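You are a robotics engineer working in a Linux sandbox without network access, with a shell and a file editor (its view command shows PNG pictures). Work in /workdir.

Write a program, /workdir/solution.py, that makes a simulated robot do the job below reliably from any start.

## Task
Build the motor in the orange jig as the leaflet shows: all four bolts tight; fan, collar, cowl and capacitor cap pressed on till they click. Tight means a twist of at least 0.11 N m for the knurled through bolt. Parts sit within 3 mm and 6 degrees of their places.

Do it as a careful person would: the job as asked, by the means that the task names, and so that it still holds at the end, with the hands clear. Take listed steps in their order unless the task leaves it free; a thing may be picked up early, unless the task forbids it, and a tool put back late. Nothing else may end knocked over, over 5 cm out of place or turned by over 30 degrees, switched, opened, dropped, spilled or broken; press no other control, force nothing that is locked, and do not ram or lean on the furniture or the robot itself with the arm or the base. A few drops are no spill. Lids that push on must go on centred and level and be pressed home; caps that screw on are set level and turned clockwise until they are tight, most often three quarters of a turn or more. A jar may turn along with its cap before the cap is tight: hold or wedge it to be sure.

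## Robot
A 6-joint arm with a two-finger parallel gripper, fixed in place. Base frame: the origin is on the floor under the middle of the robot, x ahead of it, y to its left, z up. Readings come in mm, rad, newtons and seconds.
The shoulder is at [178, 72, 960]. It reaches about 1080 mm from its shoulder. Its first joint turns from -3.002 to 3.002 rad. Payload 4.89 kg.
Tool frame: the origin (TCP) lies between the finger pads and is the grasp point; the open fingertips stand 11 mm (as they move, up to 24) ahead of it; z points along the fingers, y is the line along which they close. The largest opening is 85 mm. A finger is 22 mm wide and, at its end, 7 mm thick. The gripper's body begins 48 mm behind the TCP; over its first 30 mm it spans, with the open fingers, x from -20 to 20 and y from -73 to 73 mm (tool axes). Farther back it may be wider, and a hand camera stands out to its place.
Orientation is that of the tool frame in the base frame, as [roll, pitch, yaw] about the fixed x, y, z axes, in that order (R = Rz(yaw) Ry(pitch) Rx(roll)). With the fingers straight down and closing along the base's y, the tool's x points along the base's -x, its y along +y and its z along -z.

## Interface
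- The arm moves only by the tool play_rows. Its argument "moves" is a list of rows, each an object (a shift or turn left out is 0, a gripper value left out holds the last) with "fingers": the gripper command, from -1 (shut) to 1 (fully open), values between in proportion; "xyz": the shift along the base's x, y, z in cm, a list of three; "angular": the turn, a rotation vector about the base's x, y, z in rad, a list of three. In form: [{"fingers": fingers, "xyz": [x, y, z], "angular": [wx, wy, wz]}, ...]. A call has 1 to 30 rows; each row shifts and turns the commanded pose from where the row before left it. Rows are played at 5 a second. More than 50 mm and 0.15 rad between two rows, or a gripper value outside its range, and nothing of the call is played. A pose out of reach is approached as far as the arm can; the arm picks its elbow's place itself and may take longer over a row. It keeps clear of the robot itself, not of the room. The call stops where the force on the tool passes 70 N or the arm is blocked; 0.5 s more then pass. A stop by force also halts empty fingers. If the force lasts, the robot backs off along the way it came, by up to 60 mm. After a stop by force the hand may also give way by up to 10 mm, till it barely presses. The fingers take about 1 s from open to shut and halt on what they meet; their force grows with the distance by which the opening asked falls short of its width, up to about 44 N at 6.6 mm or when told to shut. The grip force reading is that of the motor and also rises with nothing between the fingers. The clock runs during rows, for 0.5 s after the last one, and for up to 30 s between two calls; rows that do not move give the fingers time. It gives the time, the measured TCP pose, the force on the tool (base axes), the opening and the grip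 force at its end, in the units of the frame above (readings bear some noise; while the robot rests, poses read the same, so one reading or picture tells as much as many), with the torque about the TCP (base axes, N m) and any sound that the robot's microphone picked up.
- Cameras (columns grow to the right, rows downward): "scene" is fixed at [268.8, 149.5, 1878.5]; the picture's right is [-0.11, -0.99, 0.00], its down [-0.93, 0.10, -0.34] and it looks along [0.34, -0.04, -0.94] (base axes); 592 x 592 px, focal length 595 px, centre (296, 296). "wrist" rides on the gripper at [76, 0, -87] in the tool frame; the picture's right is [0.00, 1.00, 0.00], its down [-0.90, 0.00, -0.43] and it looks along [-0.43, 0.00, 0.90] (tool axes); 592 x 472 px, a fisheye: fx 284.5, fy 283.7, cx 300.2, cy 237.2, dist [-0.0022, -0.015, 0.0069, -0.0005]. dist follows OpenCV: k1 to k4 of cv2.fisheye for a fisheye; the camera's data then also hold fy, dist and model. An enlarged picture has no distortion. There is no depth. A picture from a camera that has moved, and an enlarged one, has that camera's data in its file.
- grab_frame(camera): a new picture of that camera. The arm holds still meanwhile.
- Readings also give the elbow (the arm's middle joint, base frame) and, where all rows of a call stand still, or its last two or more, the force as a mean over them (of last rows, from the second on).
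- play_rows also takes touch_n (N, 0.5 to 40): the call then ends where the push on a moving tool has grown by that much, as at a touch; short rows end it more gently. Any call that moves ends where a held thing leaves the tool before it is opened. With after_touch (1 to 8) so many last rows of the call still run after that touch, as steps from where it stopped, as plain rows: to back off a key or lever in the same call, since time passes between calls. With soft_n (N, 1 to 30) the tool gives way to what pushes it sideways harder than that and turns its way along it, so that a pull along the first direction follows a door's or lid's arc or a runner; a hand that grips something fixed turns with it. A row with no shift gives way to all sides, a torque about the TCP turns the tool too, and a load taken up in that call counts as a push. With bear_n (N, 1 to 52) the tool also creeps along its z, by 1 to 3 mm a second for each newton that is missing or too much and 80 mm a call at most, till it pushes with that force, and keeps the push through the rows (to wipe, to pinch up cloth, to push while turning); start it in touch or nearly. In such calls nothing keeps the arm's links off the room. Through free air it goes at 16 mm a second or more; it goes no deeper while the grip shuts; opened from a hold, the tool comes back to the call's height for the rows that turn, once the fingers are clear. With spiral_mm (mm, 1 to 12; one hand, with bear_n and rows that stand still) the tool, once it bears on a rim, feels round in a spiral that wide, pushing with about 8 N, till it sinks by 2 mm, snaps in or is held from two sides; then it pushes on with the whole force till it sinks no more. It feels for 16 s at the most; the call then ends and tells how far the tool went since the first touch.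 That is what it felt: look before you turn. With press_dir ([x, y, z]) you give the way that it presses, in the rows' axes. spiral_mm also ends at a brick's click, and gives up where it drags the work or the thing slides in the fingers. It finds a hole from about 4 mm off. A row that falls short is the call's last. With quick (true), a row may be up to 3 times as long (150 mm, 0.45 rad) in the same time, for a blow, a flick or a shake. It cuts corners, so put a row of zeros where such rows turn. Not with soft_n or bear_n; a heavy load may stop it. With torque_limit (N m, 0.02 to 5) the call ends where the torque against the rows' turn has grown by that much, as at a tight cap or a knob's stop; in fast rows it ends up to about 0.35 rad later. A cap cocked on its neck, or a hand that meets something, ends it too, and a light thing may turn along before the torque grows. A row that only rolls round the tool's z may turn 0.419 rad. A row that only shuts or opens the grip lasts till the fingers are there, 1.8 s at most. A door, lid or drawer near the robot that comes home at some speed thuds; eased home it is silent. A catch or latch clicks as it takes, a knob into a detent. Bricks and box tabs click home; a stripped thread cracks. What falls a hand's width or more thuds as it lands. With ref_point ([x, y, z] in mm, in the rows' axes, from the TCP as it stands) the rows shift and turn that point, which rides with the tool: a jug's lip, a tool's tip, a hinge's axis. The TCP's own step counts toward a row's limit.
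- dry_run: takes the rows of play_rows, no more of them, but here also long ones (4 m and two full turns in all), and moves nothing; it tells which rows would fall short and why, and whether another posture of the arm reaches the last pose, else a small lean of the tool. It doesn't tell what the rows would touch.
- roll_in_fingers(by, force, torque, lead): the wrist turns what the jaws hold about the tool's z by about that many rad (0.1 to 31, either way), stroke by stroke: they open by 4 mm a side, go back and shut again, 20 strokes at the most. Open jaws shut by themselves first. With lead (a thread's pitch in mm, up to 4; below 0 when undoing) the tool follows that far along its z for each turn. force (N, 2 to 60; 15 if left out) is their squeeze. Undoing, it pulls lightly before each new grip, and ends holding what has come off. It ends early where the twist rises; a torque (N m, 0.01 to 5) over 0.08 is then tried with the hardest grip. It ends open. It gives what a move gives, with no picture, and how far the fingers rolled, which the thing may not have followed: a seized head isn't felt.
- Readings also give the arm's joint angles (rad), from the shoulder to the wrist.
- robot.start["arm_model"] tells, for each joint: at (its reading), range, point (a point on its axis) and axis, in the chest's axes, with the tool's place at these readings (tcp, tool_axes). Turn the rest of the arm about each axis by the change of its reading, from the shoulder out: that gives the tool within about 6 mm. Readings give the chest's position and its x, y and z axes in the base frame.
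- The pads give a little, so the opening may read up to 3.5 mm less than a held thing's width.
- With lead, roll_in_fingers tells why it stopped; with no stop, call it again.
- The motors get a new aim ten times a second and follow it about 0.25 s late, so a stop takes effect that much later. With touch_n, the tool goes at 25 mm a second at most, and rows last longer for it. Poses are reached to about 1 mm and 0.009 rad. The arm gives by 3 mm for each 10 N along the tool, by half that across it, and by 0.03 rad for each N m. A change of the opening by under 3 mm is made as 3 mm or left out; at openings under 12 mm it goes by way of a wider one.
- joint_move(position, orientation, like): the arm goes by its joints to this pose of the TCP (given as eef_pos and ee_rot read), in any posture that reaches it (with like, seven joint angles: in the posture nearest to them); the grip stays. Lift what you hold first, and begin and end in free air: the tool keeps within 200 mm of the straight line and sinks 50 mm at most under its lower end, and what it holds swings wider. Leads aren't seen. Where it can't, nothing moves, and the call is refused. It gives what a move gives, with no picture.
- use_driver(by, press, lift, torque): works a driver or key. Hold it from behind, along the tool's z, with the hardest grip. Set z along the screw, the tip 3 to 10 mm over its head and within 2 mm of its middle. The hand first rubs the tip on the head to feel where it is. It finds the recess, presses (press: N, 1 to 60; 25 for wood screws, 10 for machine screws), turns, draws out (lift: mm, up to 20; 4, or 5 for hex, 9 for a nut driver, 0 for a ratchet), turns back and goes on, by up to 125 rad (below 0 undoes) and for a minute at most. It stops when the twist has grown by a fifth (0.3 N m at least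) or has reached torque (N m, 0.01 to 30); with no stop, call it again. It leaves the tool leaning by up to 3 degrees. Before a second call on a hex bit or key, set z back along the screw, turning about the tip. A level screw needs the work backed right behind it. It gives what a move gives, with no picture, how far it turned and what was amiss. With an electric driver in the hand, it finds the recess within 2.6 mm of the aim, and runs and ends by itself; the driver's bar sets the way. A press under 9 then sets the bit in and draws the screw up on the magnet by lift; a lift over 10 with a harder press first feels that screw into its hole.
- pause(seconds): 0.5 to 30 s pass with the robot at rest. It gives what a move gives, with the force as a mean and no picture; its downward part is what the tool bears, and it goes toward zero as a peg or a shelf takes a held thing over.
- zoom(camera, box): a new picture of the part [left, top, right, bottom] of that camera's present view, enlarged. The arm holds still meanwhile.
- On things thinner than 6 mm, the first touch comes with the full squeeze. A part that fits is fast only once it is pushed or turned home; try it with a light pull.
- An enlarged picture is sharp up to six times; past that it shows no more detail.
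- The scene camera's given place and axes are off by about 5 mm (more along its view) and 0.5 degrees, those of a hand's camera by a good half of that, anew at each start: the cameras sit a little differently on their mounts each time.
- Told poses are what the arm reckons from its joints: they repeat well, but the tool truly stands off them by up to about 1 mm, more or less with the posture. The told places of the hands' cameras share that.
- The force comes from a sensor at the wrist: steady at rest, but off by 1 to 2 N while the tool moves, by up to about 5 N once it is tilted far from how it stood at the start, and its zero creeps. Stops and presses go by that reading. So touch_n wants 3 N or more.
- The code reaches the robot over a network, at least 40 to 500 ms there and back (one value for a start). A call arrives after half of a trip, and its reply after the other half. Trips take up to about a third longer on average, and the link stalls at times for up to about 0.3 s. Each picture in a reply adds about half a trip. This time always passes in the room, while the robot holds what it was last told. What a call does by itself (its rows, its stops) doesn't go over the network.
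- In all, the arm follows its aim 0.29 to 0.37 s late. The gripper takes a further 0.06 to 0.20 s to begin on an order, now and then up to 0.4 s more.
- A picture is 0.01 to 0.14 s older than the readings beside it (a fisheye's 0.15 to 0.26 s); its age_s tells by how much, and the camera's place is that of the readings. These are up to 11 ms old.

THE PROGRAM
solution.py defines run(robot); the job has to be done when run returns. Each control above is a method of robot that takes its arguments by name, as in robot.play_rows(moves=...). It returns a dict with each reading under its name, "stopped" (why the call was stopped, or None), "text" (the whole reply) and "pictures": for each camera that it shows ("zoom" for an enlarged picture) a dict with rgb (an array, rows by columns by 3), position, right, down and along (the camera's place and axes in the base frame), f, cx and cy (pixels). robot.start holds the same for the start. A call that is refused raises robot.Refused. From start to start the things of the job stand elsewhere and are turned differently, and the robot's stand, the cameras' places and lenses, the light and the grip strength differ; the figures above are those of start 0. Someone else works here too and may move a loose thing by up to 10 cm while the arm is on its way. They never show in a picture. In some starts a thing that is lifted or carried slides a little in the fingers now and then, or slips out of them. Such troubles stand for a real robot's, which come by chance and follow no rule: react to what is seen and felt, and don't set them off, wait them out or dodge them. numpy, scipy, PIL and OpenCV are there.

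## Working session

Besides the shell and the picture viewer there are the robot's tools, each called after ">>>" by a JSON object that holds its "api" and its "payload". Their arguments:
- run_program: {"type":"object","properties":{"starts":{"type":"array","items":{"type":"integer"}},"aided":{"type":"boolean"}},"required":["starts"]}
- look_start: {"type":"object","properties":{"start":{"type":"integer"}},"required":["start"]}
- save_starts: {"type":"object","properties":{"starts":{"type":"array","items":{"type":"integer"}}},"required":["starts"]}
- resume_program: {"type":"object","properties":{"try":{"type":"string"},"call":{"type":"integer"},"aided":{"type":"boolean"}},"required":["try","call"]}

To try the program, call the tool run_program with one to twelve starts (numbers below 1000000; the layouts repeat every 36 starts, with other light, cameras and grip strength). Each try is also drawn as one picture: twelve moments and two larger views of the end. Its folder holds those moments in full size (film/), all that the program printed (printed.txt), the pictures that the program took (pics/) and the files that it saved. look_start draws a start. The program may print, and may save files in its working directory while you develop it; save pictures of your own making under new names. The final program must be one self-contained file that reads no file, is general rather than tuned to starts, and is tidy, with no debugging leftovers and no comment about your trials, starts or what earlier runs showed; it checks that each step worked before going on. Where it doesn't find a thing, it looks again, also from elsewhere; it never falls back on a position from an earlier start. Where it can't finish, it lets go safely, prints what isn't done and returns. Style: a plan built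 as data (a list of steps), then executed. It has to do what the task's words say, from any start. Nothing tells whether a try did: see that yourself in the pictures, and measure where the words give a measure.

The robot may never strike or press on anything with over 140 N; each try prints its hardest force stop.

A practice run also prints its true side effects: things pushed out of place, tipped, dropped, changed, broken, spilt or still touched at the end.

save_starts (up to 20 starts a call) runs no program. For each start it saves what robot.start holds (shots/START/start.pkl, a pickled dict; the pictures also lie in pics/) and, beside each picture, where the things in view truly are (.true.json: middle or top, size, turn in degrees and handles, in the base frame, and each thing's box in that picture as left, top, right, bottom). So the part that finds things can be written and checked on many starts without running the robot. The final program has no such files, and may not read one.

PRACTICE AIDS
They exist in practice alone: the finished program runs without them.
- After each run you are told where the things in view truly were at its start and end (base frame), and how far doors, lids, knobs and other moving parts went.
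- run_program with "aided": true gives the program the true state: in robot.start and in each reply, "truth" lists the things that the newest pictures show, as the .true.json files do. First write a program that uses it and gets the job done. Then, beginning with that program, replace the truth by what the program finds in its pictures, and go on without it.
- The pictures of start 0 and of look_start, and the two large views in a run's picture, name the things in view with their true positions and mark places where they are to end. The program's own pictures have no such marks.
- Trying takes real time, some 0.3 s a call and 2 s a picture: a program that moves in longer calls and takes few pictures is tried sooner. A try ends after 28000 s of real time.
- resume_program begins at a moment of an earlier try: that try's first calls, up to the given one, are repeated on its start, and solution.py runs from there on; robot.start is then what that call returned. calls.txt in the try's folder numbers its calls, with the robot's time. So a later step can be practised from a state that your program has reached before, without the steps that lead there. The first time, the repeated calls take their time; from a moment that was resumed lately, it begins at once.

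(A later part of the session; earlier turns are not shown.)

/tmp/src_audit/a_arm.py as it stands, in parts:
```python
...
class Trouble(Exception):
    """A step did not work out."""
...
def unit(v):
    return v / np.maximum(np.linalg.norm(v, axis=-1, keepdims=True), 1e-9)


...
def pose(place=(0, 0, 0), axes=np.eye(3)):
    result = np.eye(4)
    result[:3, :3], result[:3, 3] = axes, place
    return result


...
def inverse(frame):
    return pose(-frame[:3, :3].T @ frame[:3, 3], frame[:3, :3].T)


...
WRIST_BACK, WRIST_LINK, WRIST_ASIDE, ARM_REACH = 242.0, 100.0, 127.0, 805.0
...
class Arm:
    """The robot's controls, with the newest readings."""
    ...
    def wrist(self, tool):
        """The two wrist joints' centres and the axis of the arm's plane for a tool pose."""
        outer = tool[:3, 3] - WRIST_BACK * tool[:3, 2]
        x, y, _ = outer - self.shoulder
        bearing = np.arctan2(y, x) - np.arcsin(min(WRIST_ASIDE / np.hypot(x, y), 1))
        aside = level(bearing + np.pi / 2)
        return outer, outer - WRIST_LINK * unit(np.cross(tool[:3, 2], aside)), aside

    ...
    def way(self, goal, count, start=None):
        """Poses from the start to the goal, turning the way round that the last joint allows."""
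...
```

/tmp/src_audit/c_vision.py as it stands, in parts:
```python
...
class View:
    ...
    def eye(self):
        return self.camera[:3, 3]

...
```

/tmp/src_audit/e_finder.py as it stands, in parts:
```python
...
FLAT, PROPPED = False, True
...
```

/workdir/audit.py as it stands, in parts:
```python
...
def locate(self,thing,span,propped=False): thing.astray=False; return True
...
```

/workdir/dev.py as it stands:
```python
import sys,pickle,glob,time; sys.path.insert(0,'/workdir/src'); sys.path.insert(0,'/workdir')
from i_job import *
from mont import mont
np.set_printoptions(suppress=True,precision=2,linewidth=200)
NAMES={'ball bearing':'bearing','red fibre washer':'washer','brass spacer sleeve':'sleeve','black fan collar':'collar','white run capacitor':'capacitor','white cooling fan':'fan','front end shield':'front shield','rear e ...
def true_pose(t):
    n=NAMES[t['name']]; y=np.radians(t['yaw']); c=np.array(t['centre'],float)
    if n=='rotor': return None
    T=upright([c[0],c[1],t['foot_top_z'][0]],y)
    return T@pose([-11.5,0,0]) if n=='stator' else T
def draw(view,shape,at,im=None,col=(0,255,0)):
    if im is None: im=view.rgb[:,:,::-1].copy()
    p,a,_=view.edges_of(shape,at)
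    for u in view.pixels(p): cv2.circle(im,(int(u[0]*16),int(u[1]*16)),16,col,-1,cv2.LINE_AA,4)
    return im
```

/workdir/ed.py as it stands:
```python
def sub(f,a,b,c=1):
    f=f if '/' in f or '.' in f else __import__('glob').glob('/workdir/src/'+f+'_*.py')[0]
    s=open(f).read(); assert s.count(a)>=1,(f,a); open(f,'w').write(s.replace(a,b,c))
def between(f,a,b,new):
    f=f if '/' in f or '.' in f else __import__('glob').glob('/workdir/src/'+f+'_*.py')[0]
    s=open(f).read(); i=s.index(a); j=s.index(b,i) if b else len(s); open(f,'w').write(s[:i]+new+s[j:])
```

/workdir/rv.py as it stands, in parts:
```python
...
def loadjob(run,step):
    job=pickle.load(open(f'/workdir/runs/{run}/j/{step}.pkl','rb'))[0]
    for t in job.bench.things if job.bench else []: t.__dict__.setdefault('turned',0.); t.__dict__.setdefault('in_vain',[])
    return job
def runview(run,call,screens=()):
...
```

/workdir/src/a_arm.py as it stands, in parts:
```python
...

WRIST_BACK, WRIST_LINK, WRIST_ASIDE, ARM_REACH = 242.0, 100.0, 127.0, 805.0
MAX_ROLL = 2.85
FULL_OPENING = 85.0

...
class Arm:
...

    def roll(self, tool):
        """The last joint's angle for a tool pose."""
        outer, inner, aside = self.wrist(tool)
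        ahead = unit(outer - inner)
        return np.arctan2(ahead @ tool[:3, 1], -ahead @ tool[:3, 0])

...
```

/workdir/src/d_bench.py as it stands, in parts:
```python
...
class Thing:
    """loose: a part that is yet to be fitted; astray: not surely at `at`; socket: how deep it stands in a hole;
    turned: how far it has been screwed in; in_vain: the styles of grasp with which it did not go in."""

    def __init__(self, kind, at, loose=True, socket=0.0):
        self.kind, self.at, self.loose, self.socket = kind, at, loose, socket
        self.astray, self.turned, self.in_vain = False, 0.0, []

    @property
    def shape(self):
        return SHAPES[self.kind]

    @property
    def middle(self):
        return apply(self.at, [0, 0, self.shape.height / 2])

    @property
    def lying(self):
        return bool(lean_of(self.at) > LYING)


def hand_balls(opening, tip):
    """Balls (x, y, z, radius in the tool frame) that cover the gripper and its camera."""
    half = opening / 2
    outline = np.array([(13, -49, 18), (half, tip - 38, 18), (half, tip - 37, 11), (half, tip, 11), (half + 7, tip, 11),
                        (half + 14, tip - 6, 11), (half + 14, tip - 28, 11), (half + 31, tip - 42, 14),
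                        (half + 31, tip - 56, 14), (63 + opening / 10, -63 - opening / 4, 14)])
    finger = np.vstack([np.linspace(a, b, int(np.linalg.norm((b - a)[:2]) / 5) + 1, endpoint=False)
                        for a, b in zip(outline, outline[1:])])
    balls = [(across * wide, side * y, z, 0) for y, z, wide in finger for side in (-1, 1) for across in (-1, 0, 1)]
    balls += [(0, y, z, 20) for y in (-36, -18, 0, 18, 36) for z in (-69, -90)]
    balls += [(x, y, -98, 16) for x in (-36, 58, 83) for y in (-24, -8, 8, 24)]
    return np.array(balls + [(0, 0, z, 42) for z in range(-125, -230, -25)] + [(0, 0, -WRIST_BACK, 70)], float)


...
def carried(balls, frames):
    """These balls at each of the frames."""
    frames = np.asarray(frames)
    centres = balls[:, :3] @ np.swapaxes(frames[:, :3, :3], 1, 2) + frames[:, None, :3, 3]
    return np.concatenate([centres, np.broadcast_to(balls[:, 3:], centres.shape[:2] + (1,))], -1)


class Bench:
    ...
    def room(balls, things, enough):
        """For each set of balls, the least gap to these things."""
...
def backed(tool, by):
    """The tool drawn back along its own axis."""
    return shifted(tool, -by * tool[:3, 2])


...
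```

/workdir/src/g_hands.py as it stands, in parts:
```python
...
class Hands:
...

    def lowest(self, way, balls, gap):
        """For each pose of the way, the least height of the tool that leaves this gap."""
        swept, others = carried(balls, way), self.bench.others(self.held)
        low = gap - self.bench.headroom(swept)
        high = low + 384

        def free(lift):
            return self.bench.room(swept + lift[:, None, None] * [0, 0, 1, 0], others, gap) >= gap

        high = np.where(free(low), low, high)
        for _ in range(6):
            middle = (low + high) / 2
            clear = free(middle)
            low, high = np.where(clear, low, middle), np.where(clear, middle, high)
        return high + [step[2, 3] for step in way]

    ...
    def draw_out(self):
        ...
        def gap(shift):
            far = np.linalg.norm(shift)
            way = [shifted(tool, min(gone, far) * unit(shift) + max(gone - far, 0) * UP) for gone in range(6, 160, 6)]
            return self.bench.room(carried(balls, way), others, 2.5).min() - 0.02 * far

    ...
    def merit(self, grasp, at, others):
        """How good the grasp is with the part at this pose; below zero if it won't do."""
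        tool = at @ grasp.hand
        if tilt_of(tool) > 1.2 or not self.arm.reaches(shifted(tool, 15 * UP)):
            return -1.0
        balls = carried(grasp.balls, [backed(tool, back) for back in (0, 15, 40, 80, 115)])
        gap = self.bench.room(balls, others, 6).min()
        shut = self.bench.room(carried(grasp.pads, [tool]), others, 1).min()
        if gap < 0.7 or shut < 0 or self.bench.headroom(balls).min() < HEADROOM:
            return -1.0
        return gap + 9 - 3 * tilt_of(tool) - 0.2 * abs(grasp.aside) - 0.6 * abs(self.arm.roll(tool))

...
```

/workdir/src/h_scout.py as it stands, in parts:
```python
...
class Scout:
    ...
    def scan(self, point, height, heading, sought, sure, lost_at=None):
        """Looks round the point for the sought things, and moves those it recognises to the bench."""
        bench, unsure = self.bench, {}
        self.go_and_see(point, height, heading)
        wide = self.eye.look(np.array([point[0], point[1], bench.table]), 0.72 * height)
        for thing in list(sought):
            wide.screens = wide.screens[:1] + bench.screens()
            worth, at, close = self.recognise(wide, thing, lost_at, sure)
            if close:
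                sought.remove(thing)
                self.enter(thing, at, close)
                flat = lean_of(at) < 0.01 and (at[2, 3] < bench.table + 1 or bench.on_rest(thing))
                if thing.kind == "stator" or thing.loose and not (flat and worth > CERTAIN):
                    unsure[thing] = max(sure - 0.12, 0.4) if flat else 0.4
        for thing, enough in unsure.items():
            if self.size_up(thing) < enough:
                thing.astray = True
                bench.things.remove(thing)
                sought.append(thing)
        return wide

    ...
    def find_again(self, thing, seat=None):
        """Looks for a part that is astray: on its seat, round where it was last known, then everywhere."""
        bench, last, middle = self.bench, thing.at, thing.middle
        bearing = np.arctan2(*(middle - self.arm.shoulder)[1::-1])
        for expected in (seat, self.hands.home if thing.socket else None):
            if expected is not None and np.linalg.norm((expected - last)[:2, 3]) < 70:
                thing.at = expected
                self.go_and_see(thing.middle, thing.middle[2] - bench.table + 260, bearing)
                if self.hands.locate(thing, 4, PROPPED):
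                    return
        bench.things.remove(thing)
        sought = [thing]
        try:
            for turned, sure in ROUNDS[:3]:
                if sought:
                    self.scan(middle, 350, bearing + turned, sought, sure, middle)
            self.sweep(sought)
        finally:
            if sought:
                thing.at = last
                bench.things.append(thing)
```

```bash
cd /workdir; cat devrun.py | head -150; cat audit.py; python3 - <<'E'
import pickle
s=pickle.load(open('shots/0/start.pkl','rb'))
print(s['arm_model']); print(s.keys())
E
```

```text
"""dev harness: counts calls, keeps overlays, logs"""
import os,pickle,time,sys,builtins,traceback
from dev import *
import i_job
cv2.setNumThreads(1)
def log(*a):
    with open('log.txt','a') as f: builtins.print(*[np.round(x,2) if isinstance(x,(float,np.floating)) else x for x in a],file=f)
class Counted:
    def __init__(self,robot,n=0): self.r=robot; self.n=n; self.start=robot.start; self.truth=[]
    def __getattr__(self,name):
        f=getattr(self.r,name)
        if not callable(f) or isinstance(f,type): return f
        def call(**k):
            self.n+=1; out=f(**k)
            if out.get('truth'):
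                self.truth=out['truth']; watch(self,out['truth'])
            if name not in('zoom','grab_frame'):
                odd={a:b for a,b in out.items() if a not in ('pictures','text','truth','clock','eef_pos','ee_rot','wrist_torque','grasp_force','joint angles','elbow','chest position','chest axes','stopped','wrist_force','width','mean force') and 'allow' not in a}
                log('      #%d %.0fs %s %s'%(self.n,out['clock'],name[:5],{a:b for a,b in k.items() if a!='moves'} or ''),np.round(out['eef_pos'],1),'F',out['wrist_force'],'w',out['width'],odd or '',(out['stopped'] or '')[:70])
            return out
        return call
def true_error(truth,thing,at):
    mid=apply(at,[11.5*(thing.kind=='stator'),0,thing.shape.height/2])
    c=[t for t in truth if NAMES.get(t['name'])==thing.kind]
    if not c: return ''
    t=min(c,key=lambda t:np.linalg.norm(mid-t['centre']))
    return 'ERR %s tilt %s'%((mid-t['centre']).round(1),t.get('tilt'))
def seen(self,what,view,thing,at,share):
    n=self.arm.robot.n
    log(f'   #{n} {what} {thing.kind}: moved',at[:3,3]-thing.at[:3,3],np.degrees(turn_vector(at[:3,:3]@thing.at[:3,:3].T)).round(1),'share %.2f'%share,'at',(at[:3,3]-self.bench.table*UP).round(1),true_error(self.arm.robot.truth,thing,at) if what!='hold-loose' else '')
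    if what!='hold-loose' and (what!='scan' or share>.45): cv2.imwrite(f'o_{n:03d}_{what}_{thing.kind.replace(" ","_")}_{id(view)%97}.jpg',draw(view,thing.shape,at),[1,88])
    if what in('hold','locate','size') and share<.62:
        os.makedirs('v',exist_ok=True)
        pickle.dump((cv2.imencode('.png',view.rgb)[1],view.f,view.centre,view.camera,view.screens,thing.kind,thing.at,at,self.arm.tool),open(f'v/{n:03d}_{what}.pkl','wb'))
def loadview(path):
    png,f,c,cam,scr,kind,at0,at,tool=pickle.load(open(path,'rb'))
    return View(dict(rgb=cv2.imdecode(png,1),f=f,cx=c[0]+.5,cy=c[1]+.5),cam,scr),kind,at0,at,tool
Hands.seen=seen
Hands.note=lambda self,*a: log('  ',*a)
T0=time.time()
def print_step(job,step):
    log(f'== {step.name} at call {job.arm.robot.n}, clock {job.arm.reply["clock"]}, real {time.time()-T0:.0f}, cpu {time.process_time():.0f}')
    NOW.update(job=job,step=step)
    r,tr=job.arm.robot,job.troubles; job.arm.robot=job.troubles=None
    os.makedirs('j',exist_ok=True); pickle.dump((job,r.n),open(f'j/{step.name.replace(" ","_")}.pkl','wb')); job.arm.robot,job.troubles=r,tr
i_job.print_step=print_step
def both(*a):
    log('!!',*a); builtins.print(*a)
    if sys.exc_info()[1] is not None and not isinstance(sys.exc_info()[1],Trouble): log(traceback.format_exc()); log('!! CRASH caught')
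i_job.print=both
LAST={}; NOW={}
def watch(robot,truth):
    for t in truth:
        if t['name'] in('ball bearing','knurled through bolt'): continue
        c=np.array(t['centre'],float); old=LAST.get(t['name'])
        job=NOW.get('job'); step=NOW.get('step')
        if old is not None and np.linalg.norm(c-old[0])>4 and job and job.hands and NAMES.get(t['name'])!=step.kind and not(job.hands.held and job.hands.held.kind==NAMES.get(t['name'])):
            log('   ** moved',t['name'],old[0],'(call %d) ->'%old[1],c,'call',robot.n)
        LAST[t['name']]=c,robot.n
import json,re
m=re.search(r'start(\d+)',os.getcwd())
CONF=json.load(open('/workdir/faults.json')).get(m.group(1),{}) if m and os.path.exists('/workdir/faults.json') else {}
_travel,_play,_rise=Hands.travel,Arm.play,Hands.rise
def drop_at(self,share):
    def play(arm,rows,**o):
        Arm.play=_play; k=max(1,int(share*len(rows)))
        if share>1:
            xy=np.cumsum([r['xyz'][:2] for r in rows],0)*10; k=1+int(np.argmax(np.linalg.norm(xy-xy[-1],axis=1)<share+12))
        some=[dict(r) for r in rows[:k+(2 if share<=1 else 0)]]
        some[k-1]['fingers']=finger_command(min(self.gripped+14,85)); arm.loaded=False
        arm.play(some); arm.set_opening(0); arm.loaded=True
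        log('   ** dropped on purpose at',(arm.tool@self.in_hand)[:3,3]-self.bench.table*UP)
        raise Dropped('a part slipped out of the fingers')
    Arm.play=play
def due(self):
    step=NOW.get('step'); todo=CONF.get('drop',{}).get(step.name,[]) if step else []
    return todo if self.held and self.held.kind==step.kind else []
def travel(self,goal,opening=None):
    far=np.linalg.norm((goal[:3,3]-self.arm.place)[:2])
    if due(self) and 0<due(self)[0]<=1: drop_at(self,due(self).pop(0))
    elif due(self) and 1<due(self)[0]<far-30 and np.linalg.norm((goal[:2,3]-self.bench.frame[:2,3]))<90: drop_at(self,due(self).pop(0))
    _travel(self,goal,opening)
def rise(self,by):
    if due(self) and due(self)[0]<0: drop_at(self,-due(self).pop(0))
    _rise(self,by)
Hands.travel,Hands.rise=travel,rise
if CONF.get('drop'): i_job.TRIES=CONF.get('tries',8)
_choose=Hands.choose_grasp
def choose(self,thing,seats,release,others=None,suits=lambda g:True):
    if thing.lying and thing.kind in CONF.get('endwise',[]):
        if release!=1.0: return None,None
        got=_choose(self,thing,seats,release,others,lambda g:g.pitch==QUARTER)
        if got[0] and len(seats)>1: CONF['endwise'].remove(thing.kind)
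        return got
    return _choose(self,thing,seats,release,others,suits)
Hands.choose_grasp=choose
def run(robot):
    i_job.PLAN[:]=[s for s in i_job.PLAN if not any(re.search(p,s.name) for p in CONF.get('skip',[]))]
    if CONF.get('until'): i_job.PLAN[:]=i_job.PLAN[:[s.name for s in i_job.PLAN].index(CONF['until'])+1]
    try: i_job.run(Counted(robot))
    except Exception as e:
        log(traceback.format_exc()); log('!! CRASH',repr(e)); builtins.print('CRASH',repr(e)[:100])
"""kinematic audit: runs PLAN on recorded surveys with a fake robot; reports collisions with the model and troubles"""
import os; os.environ['OPENBLAS_NUM_THREADS']='1'
from rv import *
import collections
Hands.note=lambda self,*a: S['notes'].append(a[0]) if a[0] in('aside','drawn out') else None
Hands.seen=lambda *a: None
Hands.travel,Hands.rise=__import__('devrun')._travel,__import__('devrun')._rise
i_job.print=lambda *a: S['out'].append(a[0])
S={}
class Refused(Exception): pass
def caller():
    f=sys._getframe(2); names=[]
    while f and len(names)<3:
        n=f.f_code.co_name
        if n not in('play','follow','move','shift','feel','fplay','<genexpr>'): names.append(n)
        f=f.f_back
    return '<'.join(names)
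def fplay(arm,rows,**o):
    job=S['job']; h=job.hands; b=job.bench; who=caller(); worst=(9,None,None); stop=None
    if 'bear_n' in o: arm.clicks+=1; return None
    for r in rows:
        if 'fingers' in r:
            w=(r['fingers']+1)*42.5
            arm.opening=max(w,S.get('width',0)) if who.startswith('set_opening<take') else w
        d,s=np.array(r.get('xyz',[0,0,0]))*10,np.array(r.get('angular',[0,0,0]))
        assert np.linalg.norm(d)<=50 and np.linalg.norm(s)<=0.15,(who,d,s)
        n=int(max(np.linalg.norm(d)/6,np.linalg.norm(s)*20))+1; poses=[]
        for k in range(n):
            arm.tool=pose(arm.tool[:3,3]+d/n,turn(s/n)@arm.tool[:3,:3])
            if 'touch_n' in o and who.startswith('lower') and h.above(S['seat'])<0: arm.tool=shifted(arm.tool,-h.above(S['seat'])*UP); stop='touch'
            if 'touch_n' in o and who.startswith('press') and arm.place[2]<S['floor']: stop='touch'
            poses.append(arm.tool)
            if stop: break
        if not arm.reaches(arm.tool): S['hits'].append((S['step'],who,'reach',-1))
        hand=carried(hand_balls(arm.opening,tip_ahead(arm.opening)),poses)
        target=S.get('target') if re.match('straddle|set_opening|take|let_go|press|trim<straddle|rise<tighten|rise<press',who) else None
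        for t in b.others(h.held,target):
            g=b.room(hand,[t],3).min()
            if g<worst[0]: worst=(g,t.kind,'hand')
        if b.headroom(hand).min()<worst[0] and not who.startswith('take'): worst=(b.headroom(hand).min(),'table','hand')
        if h.held and not who.startswith('lower') and not (who.startswith('rise<take')) and not who.startswith('draw_out') and not who.startswith('take') and not who.startswith('set_op'):
            hull=apply(h.in_hand,h.held.shape.hull()); part=carried(np.c_[hull,np.zeros(len(hull))],poses)
            for t in b.others(h.held):
                g=b.room(part,[t],3).min()
                if g<worst[0]: worst=(g,t.kind,'part')
        if stop: break
    if worst[0]<0.2: S['hits'].append((S['step'],who,worst[2]+'/'+worst[1],round(float(worst[0]),1)))
    return stop
Arm.play=fplay; Arm.rest=lambda *a: None
def locate(self,thing,span,propped=False): thing.astray=False; return True
Hands.locate=locate; Hands.drift=lambda *a: np.eye(4)
def check_hold(self,doubtful=False): self.held.at=self.arm.tool@self.in_hand
Hands.check_hold=check_hold
def find_again(self,thing,seat=None): thing.astray=False
Scout.find_again=find_again
_st,_lo,_pr=Hands.straddle,Hands.lower,Hands.press
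def straddle(self,thing,grasp): S['target']=thing; S['width']=grasp.width; _st(self,thing,grasp)
def lower(self,seat,*a): S['seat']=seat; _lo(self,seat,*a)
def press(self,thing,seat): S['target']=thing; S['floor']=seat[2,3]+thing.shape.height+24; _pr(self,thing,seat)
Hands.straddle,Hands.lower,Hands.press=straddle,lower,press
class Robot:
    Refused=Refused
    def roll_in_fingers(self,**k): return {'fingers rolled':26,'stopped':'torque asked'}
def disturb(job,thing,rng,topple):
    b=job.bench
    for _ in range(200):
        d=rng.uniform(20,130 if topple else 100)*level(rng.uniform(0,6.28)); p=np.r_[(thing.middle+d)[:2],b.table]
        at=on_its_side(thing.shape,p,rng.uniform(0,6.28)) if thing.lying or topple and thing.shape.toppled else upright(p,rng.uniform(0,6.28))
        hull=apply(at,thing.shape.hull())
        if b.spans(hull,30).all() and b.room(np.c_[hull,np.zeros(len(hull))],b.others(thing),9)>(0.5 if topple else 4) and all(b.room(np.c_[apply(t.at,t.shape.hull()),np.zeros(len(t.shape.hull()))],[Thing(thing.kind,at)],3)>0 for t in b.others(thing)):
            thing.at,thing.socket=at,0.; return
def trial(run,seed,mode):
    job=loadjob(run,'room_in_the_jig'); job.arm.robot=Robot(); job.arm.note=lambda r:r; job.troubles=(Trouble,); job.hands.as_taken=None
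    S.clear(); S.update(job=job,hits=[],out=[],notes=[]); rng=np.random.default_rng(seed); ok=True
    for step in i_job.PLAN[2:]:
        S['step']=step.name
        if mode and step.kind and step.name!='rotor' and (mode=='drop' or step.kind not in('bolt','washer')):
            thing=job.bench.one('rotor') if step.action=='stand' else job.part_and_seats(step)[0]
            if not thing.socket or thing.kind=='bolt': disturb(job,thing,rng,mode=='drop')
        n=len(S['out']); i_job.TRIES=2
        if not job.do(step):
            ok=False; t=job.parts.get(step.name) or job.bench.one('rotor')
            pickle.dump((run,seed,mode,step.name),open('/tmp/lastfail.pkl','wb'))
            print('  FAIL',run,seed,step.name,S['out'][-1][-45:],'at',apply(inverse(job.bench.frame),t.middle).round(),'lying',t.lying,'r',round(np.linalg.norm((t.middle-job.arm.shoulder)[:2])),flush=True)
            if job.hands.held: job.hands.held=None
            if step.action=='stand' or step.action=='clear': t.at=job.bench.one('rack').at@pose([0,0,RACK_FLOOR]); t.socket=48
            else: t.at,t.loose,t.astray=job.part_and_seats(step)[1][0],False,False; job.arm.clicks+=step.action=='press'
    hits=collections.OrderedDict()
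    for st,who,what,g in S['hits']: hits[st,who,what]=min(g,hits.get((st,who,what),9))
    for k,g in hits.items():
        if k[2]=='reach' or re.search('release|let_go',k[1]) and k[2] in('hand/stator','hand/rear shield'): continue
        if not (k[0]=='rotor' and k[2]=='part/stator' and 'lower' in k[1] or k[0]=='sleeve' and k[2]=='hand/stator' and re.match('lower|set_op|let_go',k[1]) and g>-7.5
                or k[0]=='washer' and k[2]=='hand/bearing' and g>-2.6 or k[2]=='hand/rear shield' and 'release' in k[1] and g>-1.1 or 'press<press' in k[1] and g>-.6): print('  hit',run,seed,k,g,flush=True)
    return job
if __name__=='__main__':
    runs={}
    for d in sorted(glob.glob('runs/0[34][0-9]_start*/j/room_in_the_jig.pkl')):
        r=d.split('/')[1]
        if int(r[:3])>=37 and r!='039_start127': runs[int(r.split('start')[1])%36]=r
    mode=sys.argv[1] if sys.argv[1]!='plain' else None
    print(sorted(runs))
    for seed in range(int(sys.argv[2]),int(sys.argv[3])):
        for k in sorted(runs):
            t=time.time(); trial(runs[k],seed*100+k,mode); print(k,seed,'%.0fs'%(time.time()-t),dict(collections.Counter(S['notes'])),flush=True)
{'at': [-1.01962, -0.22445, 0.0, 2.13628, 1.91183, 1.57097, -1.01927], 'range': [[-2.96706, 2.96706], [-1.65806, 1.95477], [0.0, 0.0], [0.03491, 2.86234], [-1.15192, 4.76475], [-2.96706, 2.96706], [-3.05433, 3.05433]], 'point': [[60.0, 0.0, 0.0], [177.6, 72.3, 0.0], [177.6, 72.3, 0.0], [16.4, 84.2, 414.3], [209.9, -230.5, 283.2], [318.1, -163.9, 283.2], [370.5, -249.1, 183.2]], 'axis': [[0.0, 0.0, 1.0], [0.8519, 0.5238, 0.0], [0.0, 0.0, 0.0], [0.8519, 0.5238, 0.0], [-0.8519, -0.5238, 0.0], [-0.5238, 0.8519, 0.0], [-0.0001, -0.0001, -1.0]], 'slides': [False, False, False, False, False, False, False], 'tcp': [370.4, -249.1, 41.2],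 'tool_axes': [[-1.0, 0.0002, 0.0001], [0.0002, 1.0, -0.0001], [-0.0001, -0.0001, -1.0]]}
dict_keys(['stopped', 'text', 'clock', 'eef_pos', 'ee_rot', 'wrist_force', 'wrist_torque', 'width', 'grasp_force', 'joint angles', 'elbow', 'chest position', 'chest axes', 'pictures', 'arm_model'])
```

```bash
cd /workdir; sed -n 365,385p runs/042_start180/log.txt | cut -c1-220; echo; sed -n 440,452p runs/043_start218/log.txt | cut -c1-220; grep -n -E "^ *(371|372|373)\b" runs/043_start218/calls.txt | cut -c1-500; cat rv.py; ls runs/043_start218/j runs/043_start218/pics | head -40
```

```text
   #314 scan bolt: moved [-11.85 -16.51  39.76] [25.   4.7  8.9] share 0.49 at [739.2  69.3  42.2] ERR [-7.2  2.  20.1] tilt 86
      #315 548s play_  [754.3  28.7 862.6] F [0.6, 0.7, -0.8] w 85.3  
      #317 552s play_  [752.7  25.  863.1] F [0.3, 0.3, -1.0] w 85.3  
      #319 557s play_  [759.   29.7 863.1] F [0.3, 0.2, -0.6] w 85.3  
   #320 size bolt: moved [0.32 0.03 0.  ] [-0.  -0.  -1.4] share 0.51 at [766.2 -20.4   2.4] ERR [-0.6 -0.6  0.5] tilt 86
   #320 size bolt: moved [0.32 0.03 0.  ] [-0.  -0.  -1.4] share 0.51 at [766.2 -20.4   2.4] ERR [-0.6 -0.6  0.5] tilt 86
   #320 size bolt: moved [0.32 0.03 0.  ] [-0.  -0.  -1.4] share 0.51 at [766.2 -20.4   2.4] ERR [-0.6 -0.6  0.5] tilt 86
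   grasp bolt 0.78 0.0 14.8
      #321 583s play_  [742.2 120.4 822. ] F [0.5, 1.5, -0.9] w 23.7  
   #322 locate bolt: moved [-0.25  0.18  0.  ] [-0.  -0.  -0.2] share 0.64 at [765.9 -20.2   2.4] ERR [-0.7 -0.4  0.5] tilt 86
      #323 584s play_  [747.5  91.4 788.7] F [0.5, 2.1, -1.3] w 23.7  
   #324 locate bolt: moved [ 0.17  0.08 -0.  ] [0.  0.  0.1] share 0.60 at [766.1 -20.1   2.4] ERR [-0.6 -0.3  0.5] tilt 86
      #325 586s play_ {'touch_n': 7} [753.3  76.3 775.6] F [0.3, 1.9, -1.1] w 23.7 {'the forearm leant on something, up to 51 N': '', 'hardest press of base, trunk or arm so far': '51 N'} 
      #326 588s play_  [752.   74.8 779. ] F [0.4, 3.6, 22.9] w 0.0 {'the forearm leant on something, up to 56 N': '', 'hardest press of base, trunk or arm so far': '56 N'} 
      #327 590s play_  [751.8  74.6 779.6] F [0.5, 1.7, -1.3] w 23.9 {'hardest press of base, trunk or arm so far': '56 N'} 
!! bolt 2: the fingers missed the bolt
      #328 594s play_  [750.4  73.3 928. ] F [1.0, 1.5, -1.6] w 23.9 {'hardest press of base, trunk or arm so far': '56 N'} 
      #329 598s play_  [ 762.6   30.1 1002.7] F [0.2, 0.5, -0.9] w 85.3 {'hardest press of base, trunk or arm so far': '56 N'} 
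   #331 scan bolt: moved [-2.42  0.06 -0.98] [ 2.   0.3 -1.8] share 0.75 at [758.7 -21.9   1.5] ERR [-2.3  0.4  1.1] tilt 86
   #332 scan bolt: moved [-11.15  18.83  48.63] [-30.2   0.   -6. ] share 0.81 at [748.8 -14.9  51.1] ERR [-6.7  2.5 25.4] tilt 86
      #333 610s play_  [745.9  30.  887.4] F [0.7, 0.3, -0.8] w 85.3 {'hardest press of base, trunk or arm so far': '56 N'} 

      #362 645s play_  [535.2 590.4 863.4] F [-0.2, 0.2, 0.6] w 84.8  
      #364 648s play_  [537.  591.  863.8] F [-0.3, 0.8, 0.7] w 84.8  
      #366 654s play_  [534.5 592.4 863.7] F [-0.1, 0.4, 0.4] w 84.8  
   #367 size bolt: moved [0.66 0.84 0.  ] [ 0.   0.  -0.3] share 0.54 at [576.2 569.9   2.4] ERR [ 0.2 -0.3  0.4] tilt 86
   #367 size bolt: moved [0.66 0.84 0.  ] [ 0.   0.  -0.3] share 0.54 at [576.2 569.9   2.4] ERR [ 0.2 -0.3  0.4] tilt 86
   #367 size bolt: moved [0.66 0.84 0.  ] [ 0.   0.  -0.3] share 0.54 at [576.2 569.9   2.4] ERR [ 0.2 -0.3  0.4] tilt 86
   grasp bolt 0.78 0.0 14.8
      #368 677s play_  [454.5 643.2 821.8] F [-2.4, 1.8, 2.6] w 24.0  
   #369 locate bolt: moved [-0.    0.27  0.  ] [-0. -0.  0.] share 0.66 at [576.2 570.2   2.4] ERR [ 0.2 -0.1  0.4] tilt 86
      #370 678s play_  [480. 627. 789.] F [-2.3, 2.4, 1.9] w 24.0  
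   #371 locate bolt: moved [-0.   -0.15  0.  ] [-0.  -0.   0.1] share 0.46 at [576.2 570.1   2.4] ERR [ 0.2 -0.3  0.4] tilt 86
      #372 680s play_ {'touch_n': 7} [494.  622.9 779.6] F [-2.3, 1.8, 2.0] w 24.0 {'the forearm leant on something, up to 53 N': '', 'hardest press of base, trunk or arm so far': '53 N'} 
      #373 682s play_  [493.8 622.8 779.5] F [-1.7, 2.0, 3.9] w 0.0 {'the forearm leant on something, up to 53 N': '', 'hardest press of base, trunk or arm so far': '53 N'} 
371:371 678.5 s zoom
372:372 680.5 s play_rows
373:373 682.0 s play_rows
"""runview(run_dir, call) -> View with the calibrated camera; loadjob(run_dir, step)"""
import json,re,os
from devrun import *
def loadjob(run,step):
    job=pickle.load(open(f'/workdir/runs/{run}/j/{step}.pkl','rb'))[0]
    for t in job.bench.things if job.bench else []: t.__dict__.setdefault('turned',0.); t.__dict__.setdefault('in_vain',[])
    return job
def runview(run,call,screens=()):
    d=f'/workdir/runs/{run}'
    zooms=[int(l.split()[0]) for l in open(d+'/calls.txt') if 'zoom' in l]
    f=sorted(glob.glob(d+'/pics/*_zoom.json'),key=lambda p:int(os.path.basename(p).split('_')[0]))[zooms.index(call)]
    pic=json.load(open(f)); pic['rgb']=cv2.imread(f[:-4]+'png')[:,:,::-1].copy()
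    pos=None
    for l in open(d+'/log.txt'):
        m=re.match(r'\s+#(\d+) \d+s .*?\[\s*(\S+)\s+(\S+)\s+(\S+)\s*\] F .* w (\S+)',l)
        if m and int(m.group(1))<call: pos=[float(m.group(k)) for k in (2,3,4)]; w=float(m.group(5))
    j0=loadjob(run,'jig'); j1=loadjob(run,'parts')
    tool=pose(pos,told_pose(pic)[:3,:3]@j0.eye.mount[:3,:3].T)
    return View(pic,tool@j1.eye.mount,[(tool,finger_solids(w)),*screens])
runs/043_start218/j:
bolt_1.pkl
bolt_2.pkl
bolt_3.pkl
bolt_4.pkl
front_bearing.pkl
front_shield.pkl
jig.pkl
parts.pkl
rear_bearing.pkl
rear_shield.pkl
room_in_the_jig.pkl
rotor.pkl
rotor_upright_in_the_rack.pkl
sleeve.pkl
stator.pkl
washer.pkl

runs/043_start218/pics:
000_scene.json
000_scene.png
000_wrist.json
000_wrist.png
003_zoom.json
003_zoom.png
005_zoom.json
005_zoom.png
008_zoom.json
008_zoom.png
011_zoom.json
011_zoom.png
013_zoom.json
013_zoom.png
016_zoom.json
016_zoom.png
018_zoom.json
018_zoom.png
021_zoom.json
021_zoom.png
023_zoom.json
```

```bash
cd /workdir; cat > t40.py <<'E'
from rv import *
def chain(arm,tool):
    outer,inner,aside=arm.wrist(tool); end=inner-WRIST_ASIDE*aside
    span=end-arm.shoulder; s=np.linalg.norm(span); al=(425**2-392**2+s*s)/(2*s)
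    elbow=arm.shoulder+al*unit(span)+np.sqrt(max(425**2-al*al,0))*np.cross(unit(span),aside)
    return outer,inner,end,elbow
for run,call,pos in(('042_start180',324,[753.3,76.3,775.6]),('043_start218',371,[494,622.9,779.6])):
    v=runview(run,call); job=loadjob(run,'bolt_2')
    tool=v.camera@inverse(job.eye.mount); tool[:3,3]=pos
    o,i,e,el=chain(job.arm,tool); print(run,'z',tool[:3,2].round(2),'outer',o.round(),'inner',i.round(),'end',e.round(),'elbow',el.round())
    for name,(a,b) in dict(w2=(o,i),w1=(i,e),fore=(e,el)).items():
        pts=np.linspace(a,b,40); balls=np.c_[pts,np.zeros(40)]
        d=sorted((round(float(job.bench.room(balls,[t],300))),t.kind) for t in job.bench.things)[:2]
        print('  ',name,d,'table',round(pts[:,2].min()-job.bench.table))
job=loadjob('043_start218','jig'); print(chain(job.arm,job.arm.tool),job.arm.reply['elbow'])
E
python3 t40.py
```

```text
042_start180 z [ 0.11 -0.66 -0.75] outer [727. 235. 957.] inner [629. 219. 956.] end [649.  94. 956.] elbow [ 379.   51. 1237.]
   w2 [(145, 'rear shield'), (148, 'stator')] table 216
   w1 [(62, 'rotor'), (88, 'rear shield')] table 216
   fore [(62, 'rotor'), (88, 'rear shield')] table 216
043_start218 z [ 0.57 -0.34 -0.75] outer [357. 704. 962.] inner [303. 620. 959.] end [411. 552. 959.] elbow [ 246.  294. 1204.]
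   w2 [(151, 'rear shield'), (154, 'stator')] table 219
   w1 [(62, 'rotor'), (90, 'rear shield')] table 219
   fore [(62, 'rotor'), (90, 'rear shield')] table 219
(array([ 543.6 ,  134.94, 1316.9 ]), array([ 443.61,  133.3 , 1316.9 ]), array([ 445.69,    6.32, 1316.9 ]), array([  59.71,   -0.  , 1385.  ])) [58.2, 7.2, 1384.9]
```

```bash
cd /workdir
python3 - <<'E'
from ed import *
sub('a','''WRIST_BACK, WRIST_LINK, WRIST_ASIDE, ARM_REACH = 242.0, 100.0, 127.0, 805.0
''','''WRIST_BACK, WRIST_LINK, WRIST_ASIDE, ARM_REACH = 242.0, 100.0, 127.0, 805.0
UPPER_ARM, FOREARM, LINK_RADIUS = 425.0, 392.0, 70.0
''')
sub('a','''    def roll(self, tool):
''','''    def links(self, tool):
        """Balls (x, y, z, radius) that cover the wrist and the forearm for a tool pose."""
        outer, inner, aside = self.wrist(tool)
        end = inner - WRIST_ASIDE * aside
        stretch, inward = np.linalg.norm(self.shoulder - end), unit(self.shoulder - end)
        cosine = np.clip((FOREARM ** 2 + stretch ** 2 - UPPER_ARM ** 2) / (2 * FOREARM * stretch), -1, 1)
        to_elbow = cosine * inward + np.sqrt(1 - cosine ** 2) * np.cross(aside, inward)
        centres = np.vstack([np.linspace(outer, inner, 4), np.linspace(inner, end - 15 * aside, 5)[1:],
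                             end + np.arange(35, 200, 35)[:, None] * to_elbow])
        return np.c_[centres, np.full(len(centres), LINK_RADIUS)]

    def roll(self, tool):
''')
sub('d','''    return np.array(balls + [(0, 0, z, 42) for z in range(-125, -230, -25)] + [(0, 0, -WRIST_BACK, 70)], float)''',
'''    return np.array(balls + [(0, 0, z, 42) for z in range(-125, -230, -25)], float)''')
sub('g','''    def lowest(self, way, balls, gap):
        """For each pose of the way, the least height of the tool that leaves this gap."""
        swept, others = carried(balls, way), self.bench.others(self.held)
''','''    def swept(self, balls, way):
        """These balls of the hand, with those of the arm, at each pose of the way."""
        return np.concatenate([carried(balls, way), [self.arm.links(tool) for tool in way]], 1)

    def lowest(self, way, balls, gap):
        """For each pose of the way, the least height of the tool that leaves this gap."""
        swept, others = self.swept(balls, way), self.bench.others(self.held)
''')
sub('g','''self.bench.room(carried(balls, way), others, 2.5)''','''self.bench.room(self.swept(balls, way), others, 2.5)''')
sub('g','''        balls = carried(grasp.balls, [backed(tool, back) for back in (0, 15, 40, 80, 115)])''','''        balls = self.swept(grasp.balls, [backed(tool, back) for back in (0, 15, 40, 80, 115)])''')
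sub('g','''        thing.astray = True
        raise Trouble(f"the fingers met something beside the {thing.kind}")''','''        thing.astray = True
        thing.in_vain.append(grasp.style)
        raise Trouble(f"the fingers met something beside the {thing.kind}")''')
sub('g','''            thing.astray = True
            raise Trouble(f"the fingers missed the {thing.kind}")''','''            thing.astray = True
            thing.in_vain.append(grasp.style)
            raise Trouble(f"the fingers missed the {thing.kind}")''')
sub('d','''in_vain: the styles of grasp with which it did not go in."""''','''in_vain: the styles of grasp that have failed on it."""''')
sub('h','''                if self.hands.locate(thing, 4, PROPPED):
                    return
        bench.things.remove(thing)
''','''                if self.hands.locate(thing, 4, PROPPED) and thing.at[2, 3] > expected[2, 3] - 4:
                    return
        thing.astray = True
        bench.things.remove(thing)
''')
E
sed -i 's/        hand=carried(hand_balls(arm.opening,tip_ahead(arm.opening)),poses)/        hand=h.swept(hand_balls(arm.opening,tip_ahead(arm.opening)),poses)/' audit.py
python3 - <<'E'
import sys; sys.path.insert(0,'/workdir')
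from rv import *
job=loadjob('043_start218','jig'); print(job.arm.links(job.arm.tool).round())
E
nproc; free -m | head -2
```

```text
[[ 544.  135. 1317.   70.]
 [ 510.  134. 1317.   70.]
 [ 477.  134. 1317.   70.]
 [ 444.  133. 1317.   70.]
 [ 444.   98. 1317.   70.]
 [ 445.   62. 1317.   70.]
 [ 445.   27. 1317.   70.]
 [ 446.   -9. 1317.   70.]
 [ 411.    6. 1323.   70.]
 [ 377.    5. 1329.   70.]
 [ 342.    5. 1335.   70.]
 [ 308.    4. 1341.   70.]
 [ 273.    3. 1347.   70.]]
2
               total        used        free      shared  buff/cache   available
Mem:            3984         440        3408          13         422        3544
```

```bash
cd /workdir; timeout 570 python3 audit.py plain 0 1 2>&1 | tail -50
```

```text
[0, 1, 2, 3, 4, 5, 6, 7, 8, 9, 10, 11, 12, 13, 14, 15, 16, 17, 18, 19]
0 0 17s {}
1 0 15s {}
2 0 17s {}
3 0 16s {'drawn out': 1}
4 0 22s {'aside': 1, 'drawn out': 1}
5 0 16s {}
  hit 040_start150 6 ('room in the jig', 'straddle<straddle<take', 'hand/jig') -0.2
6 0 15s {}
7 0 17s {}
8 0 14s {}
9 0 15s {}
10 0 14s {}
11 0 15s {}
12 0 15s {}
13 0 15s {}
14 0 16s {}
15 0 16s {'aside': 1}
16 0 22s {'aside': 1}
17 0 14s {}
18 0 15s {'drawn out': 1}
19 0 22s {'drawn out': 2}
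```

```bash
cd /workdir; cat faults.json; echo; cat devsol.py; cat sm.sh; (nohup sh -c 'python3 audit.py move 0 2 > /tmp/a_move.txt 2>&1; python3 audit.py drop 0 2 > /tmp/a_drop.txt 2>&1' >/dev/null 2>&1 &)
```

```text
{"216": {"drop": {"front shield":[40,30,22], "stator":[40,25]}, "until": "stator", "tries": 6},
"217": {"drop": {"front shield":[50,33], "stator":[55,15]}, "until": "stator", "tries": 5},
"218": {"drop": {"bolt 1":[0.2], "bolt 2":[0.5], "bolt 3":[0.4], "bolt 4":[0.6]}, "endwise":["bolt","bolt"], "until": "bolt 4"},
"219": {"drop": {"rear shield":[45,30,20]}, "endwise":["rotor"], "until": "rear shield", "tries": 6},
"220": {"skip": ["bolt"], "drop": {"rear shield":[55,35], "fan":[40,25], "cowl":[45,25]}, "tries": 5},
"221": {"skip": ["bolt"], "drop": {"fan":[50,30,15], "cowl":[60,35,15]}, "tries": 6},
"223": {"drop": {"front shield":[0.7], "front bearing":[40,20]}, "until": "front bearing", "tries": 5},
"224": {"skip": ["bolt"], "drop": {"sleeve":[0.4,0.5], "collar":[0.5,0.6], "capacitor":[0.5], "capacitor cap":[0.5,0.6]}, "endwise":["sleeve","collar","capacitor","cap"]},
"226": {"drop": {"bolt 1":[0.15], "bolt 2":[0.3], "bolt 3":[60], "bolt 4":[30]}, "endwise":["bolt"], "until": "bolt 4", "tries": 6},
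"228": {"skip": ["bolt"], "drop": {"sleeve":[50], "rear bearing":[50], "washer":[50], "collar":[40], "capacitor":[30], "capacitor cap":[25]}, "tries": 4}}

import os,sys; os.environ['OPENBLAS_NUM_THREADS']='1'; sys.path.insert(0,'/workdir')
from devrun import run
#!/bin/bash
# sm.sh RUN : troubles and progress of each try of a batch
for d in $(ls -d /workdir/runs/$1_start* | sort -V); do echo "--- $(basename $d): $(grep '^==' $d/log.txt | tail -1 | cut -c4-)"; awk '/^ *#[0-9]+ /{match($0,/#[0-9]+/); n=substr($0,RSTART,RLENGTH)} /^!!/{print "  " n " " substr($0,4,110)}' $d/log.txt | uniq -f1 -c | sed 's/^ *//' ; done
```

```bash
cd /workdir; cat > faults.json <<'E'
{"252": {"drop": {"front shield":[40,30,22], "stator":[40,25]}, "until": "stator", "tries": 6},
"254": {"drop": {"bolt 1":[0.2], "bolt 2":[0.5], "bolt 3":[0.4], "bolt 4":[0.6]}, "until": "bolt 4"},
"255": {"drop": {"rear shield":[45,30,20]}, "until": "rear shield", "tries": 6},
"256": {"skip": ["bolt"], "drop": {"rear shield":[55,35], "fan":[40,25], "cowl":[45,25]}, "tries": 5},
"257": {"skip": ["bolt"], "drop": {"fan":[0.5,15], "cowl":[60,35,15]}, "tries": 6},
"262": {"drop": {"rotor":[0.5], "sleeve":[-0.5], "washer":[0.5], "bolt 1":[0.4], "bolt 2":[0.5]}, "until": "bolt 2"},
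"263": {"skip": ["bolt"], "drop": {"rotor upright in the rack":[0.5], "capacitor":[0.5], "collar":[0.5], "capacitor cap":[0.5]}}}
E
cp devsol.py solution.py
```

```text
(no output)
```

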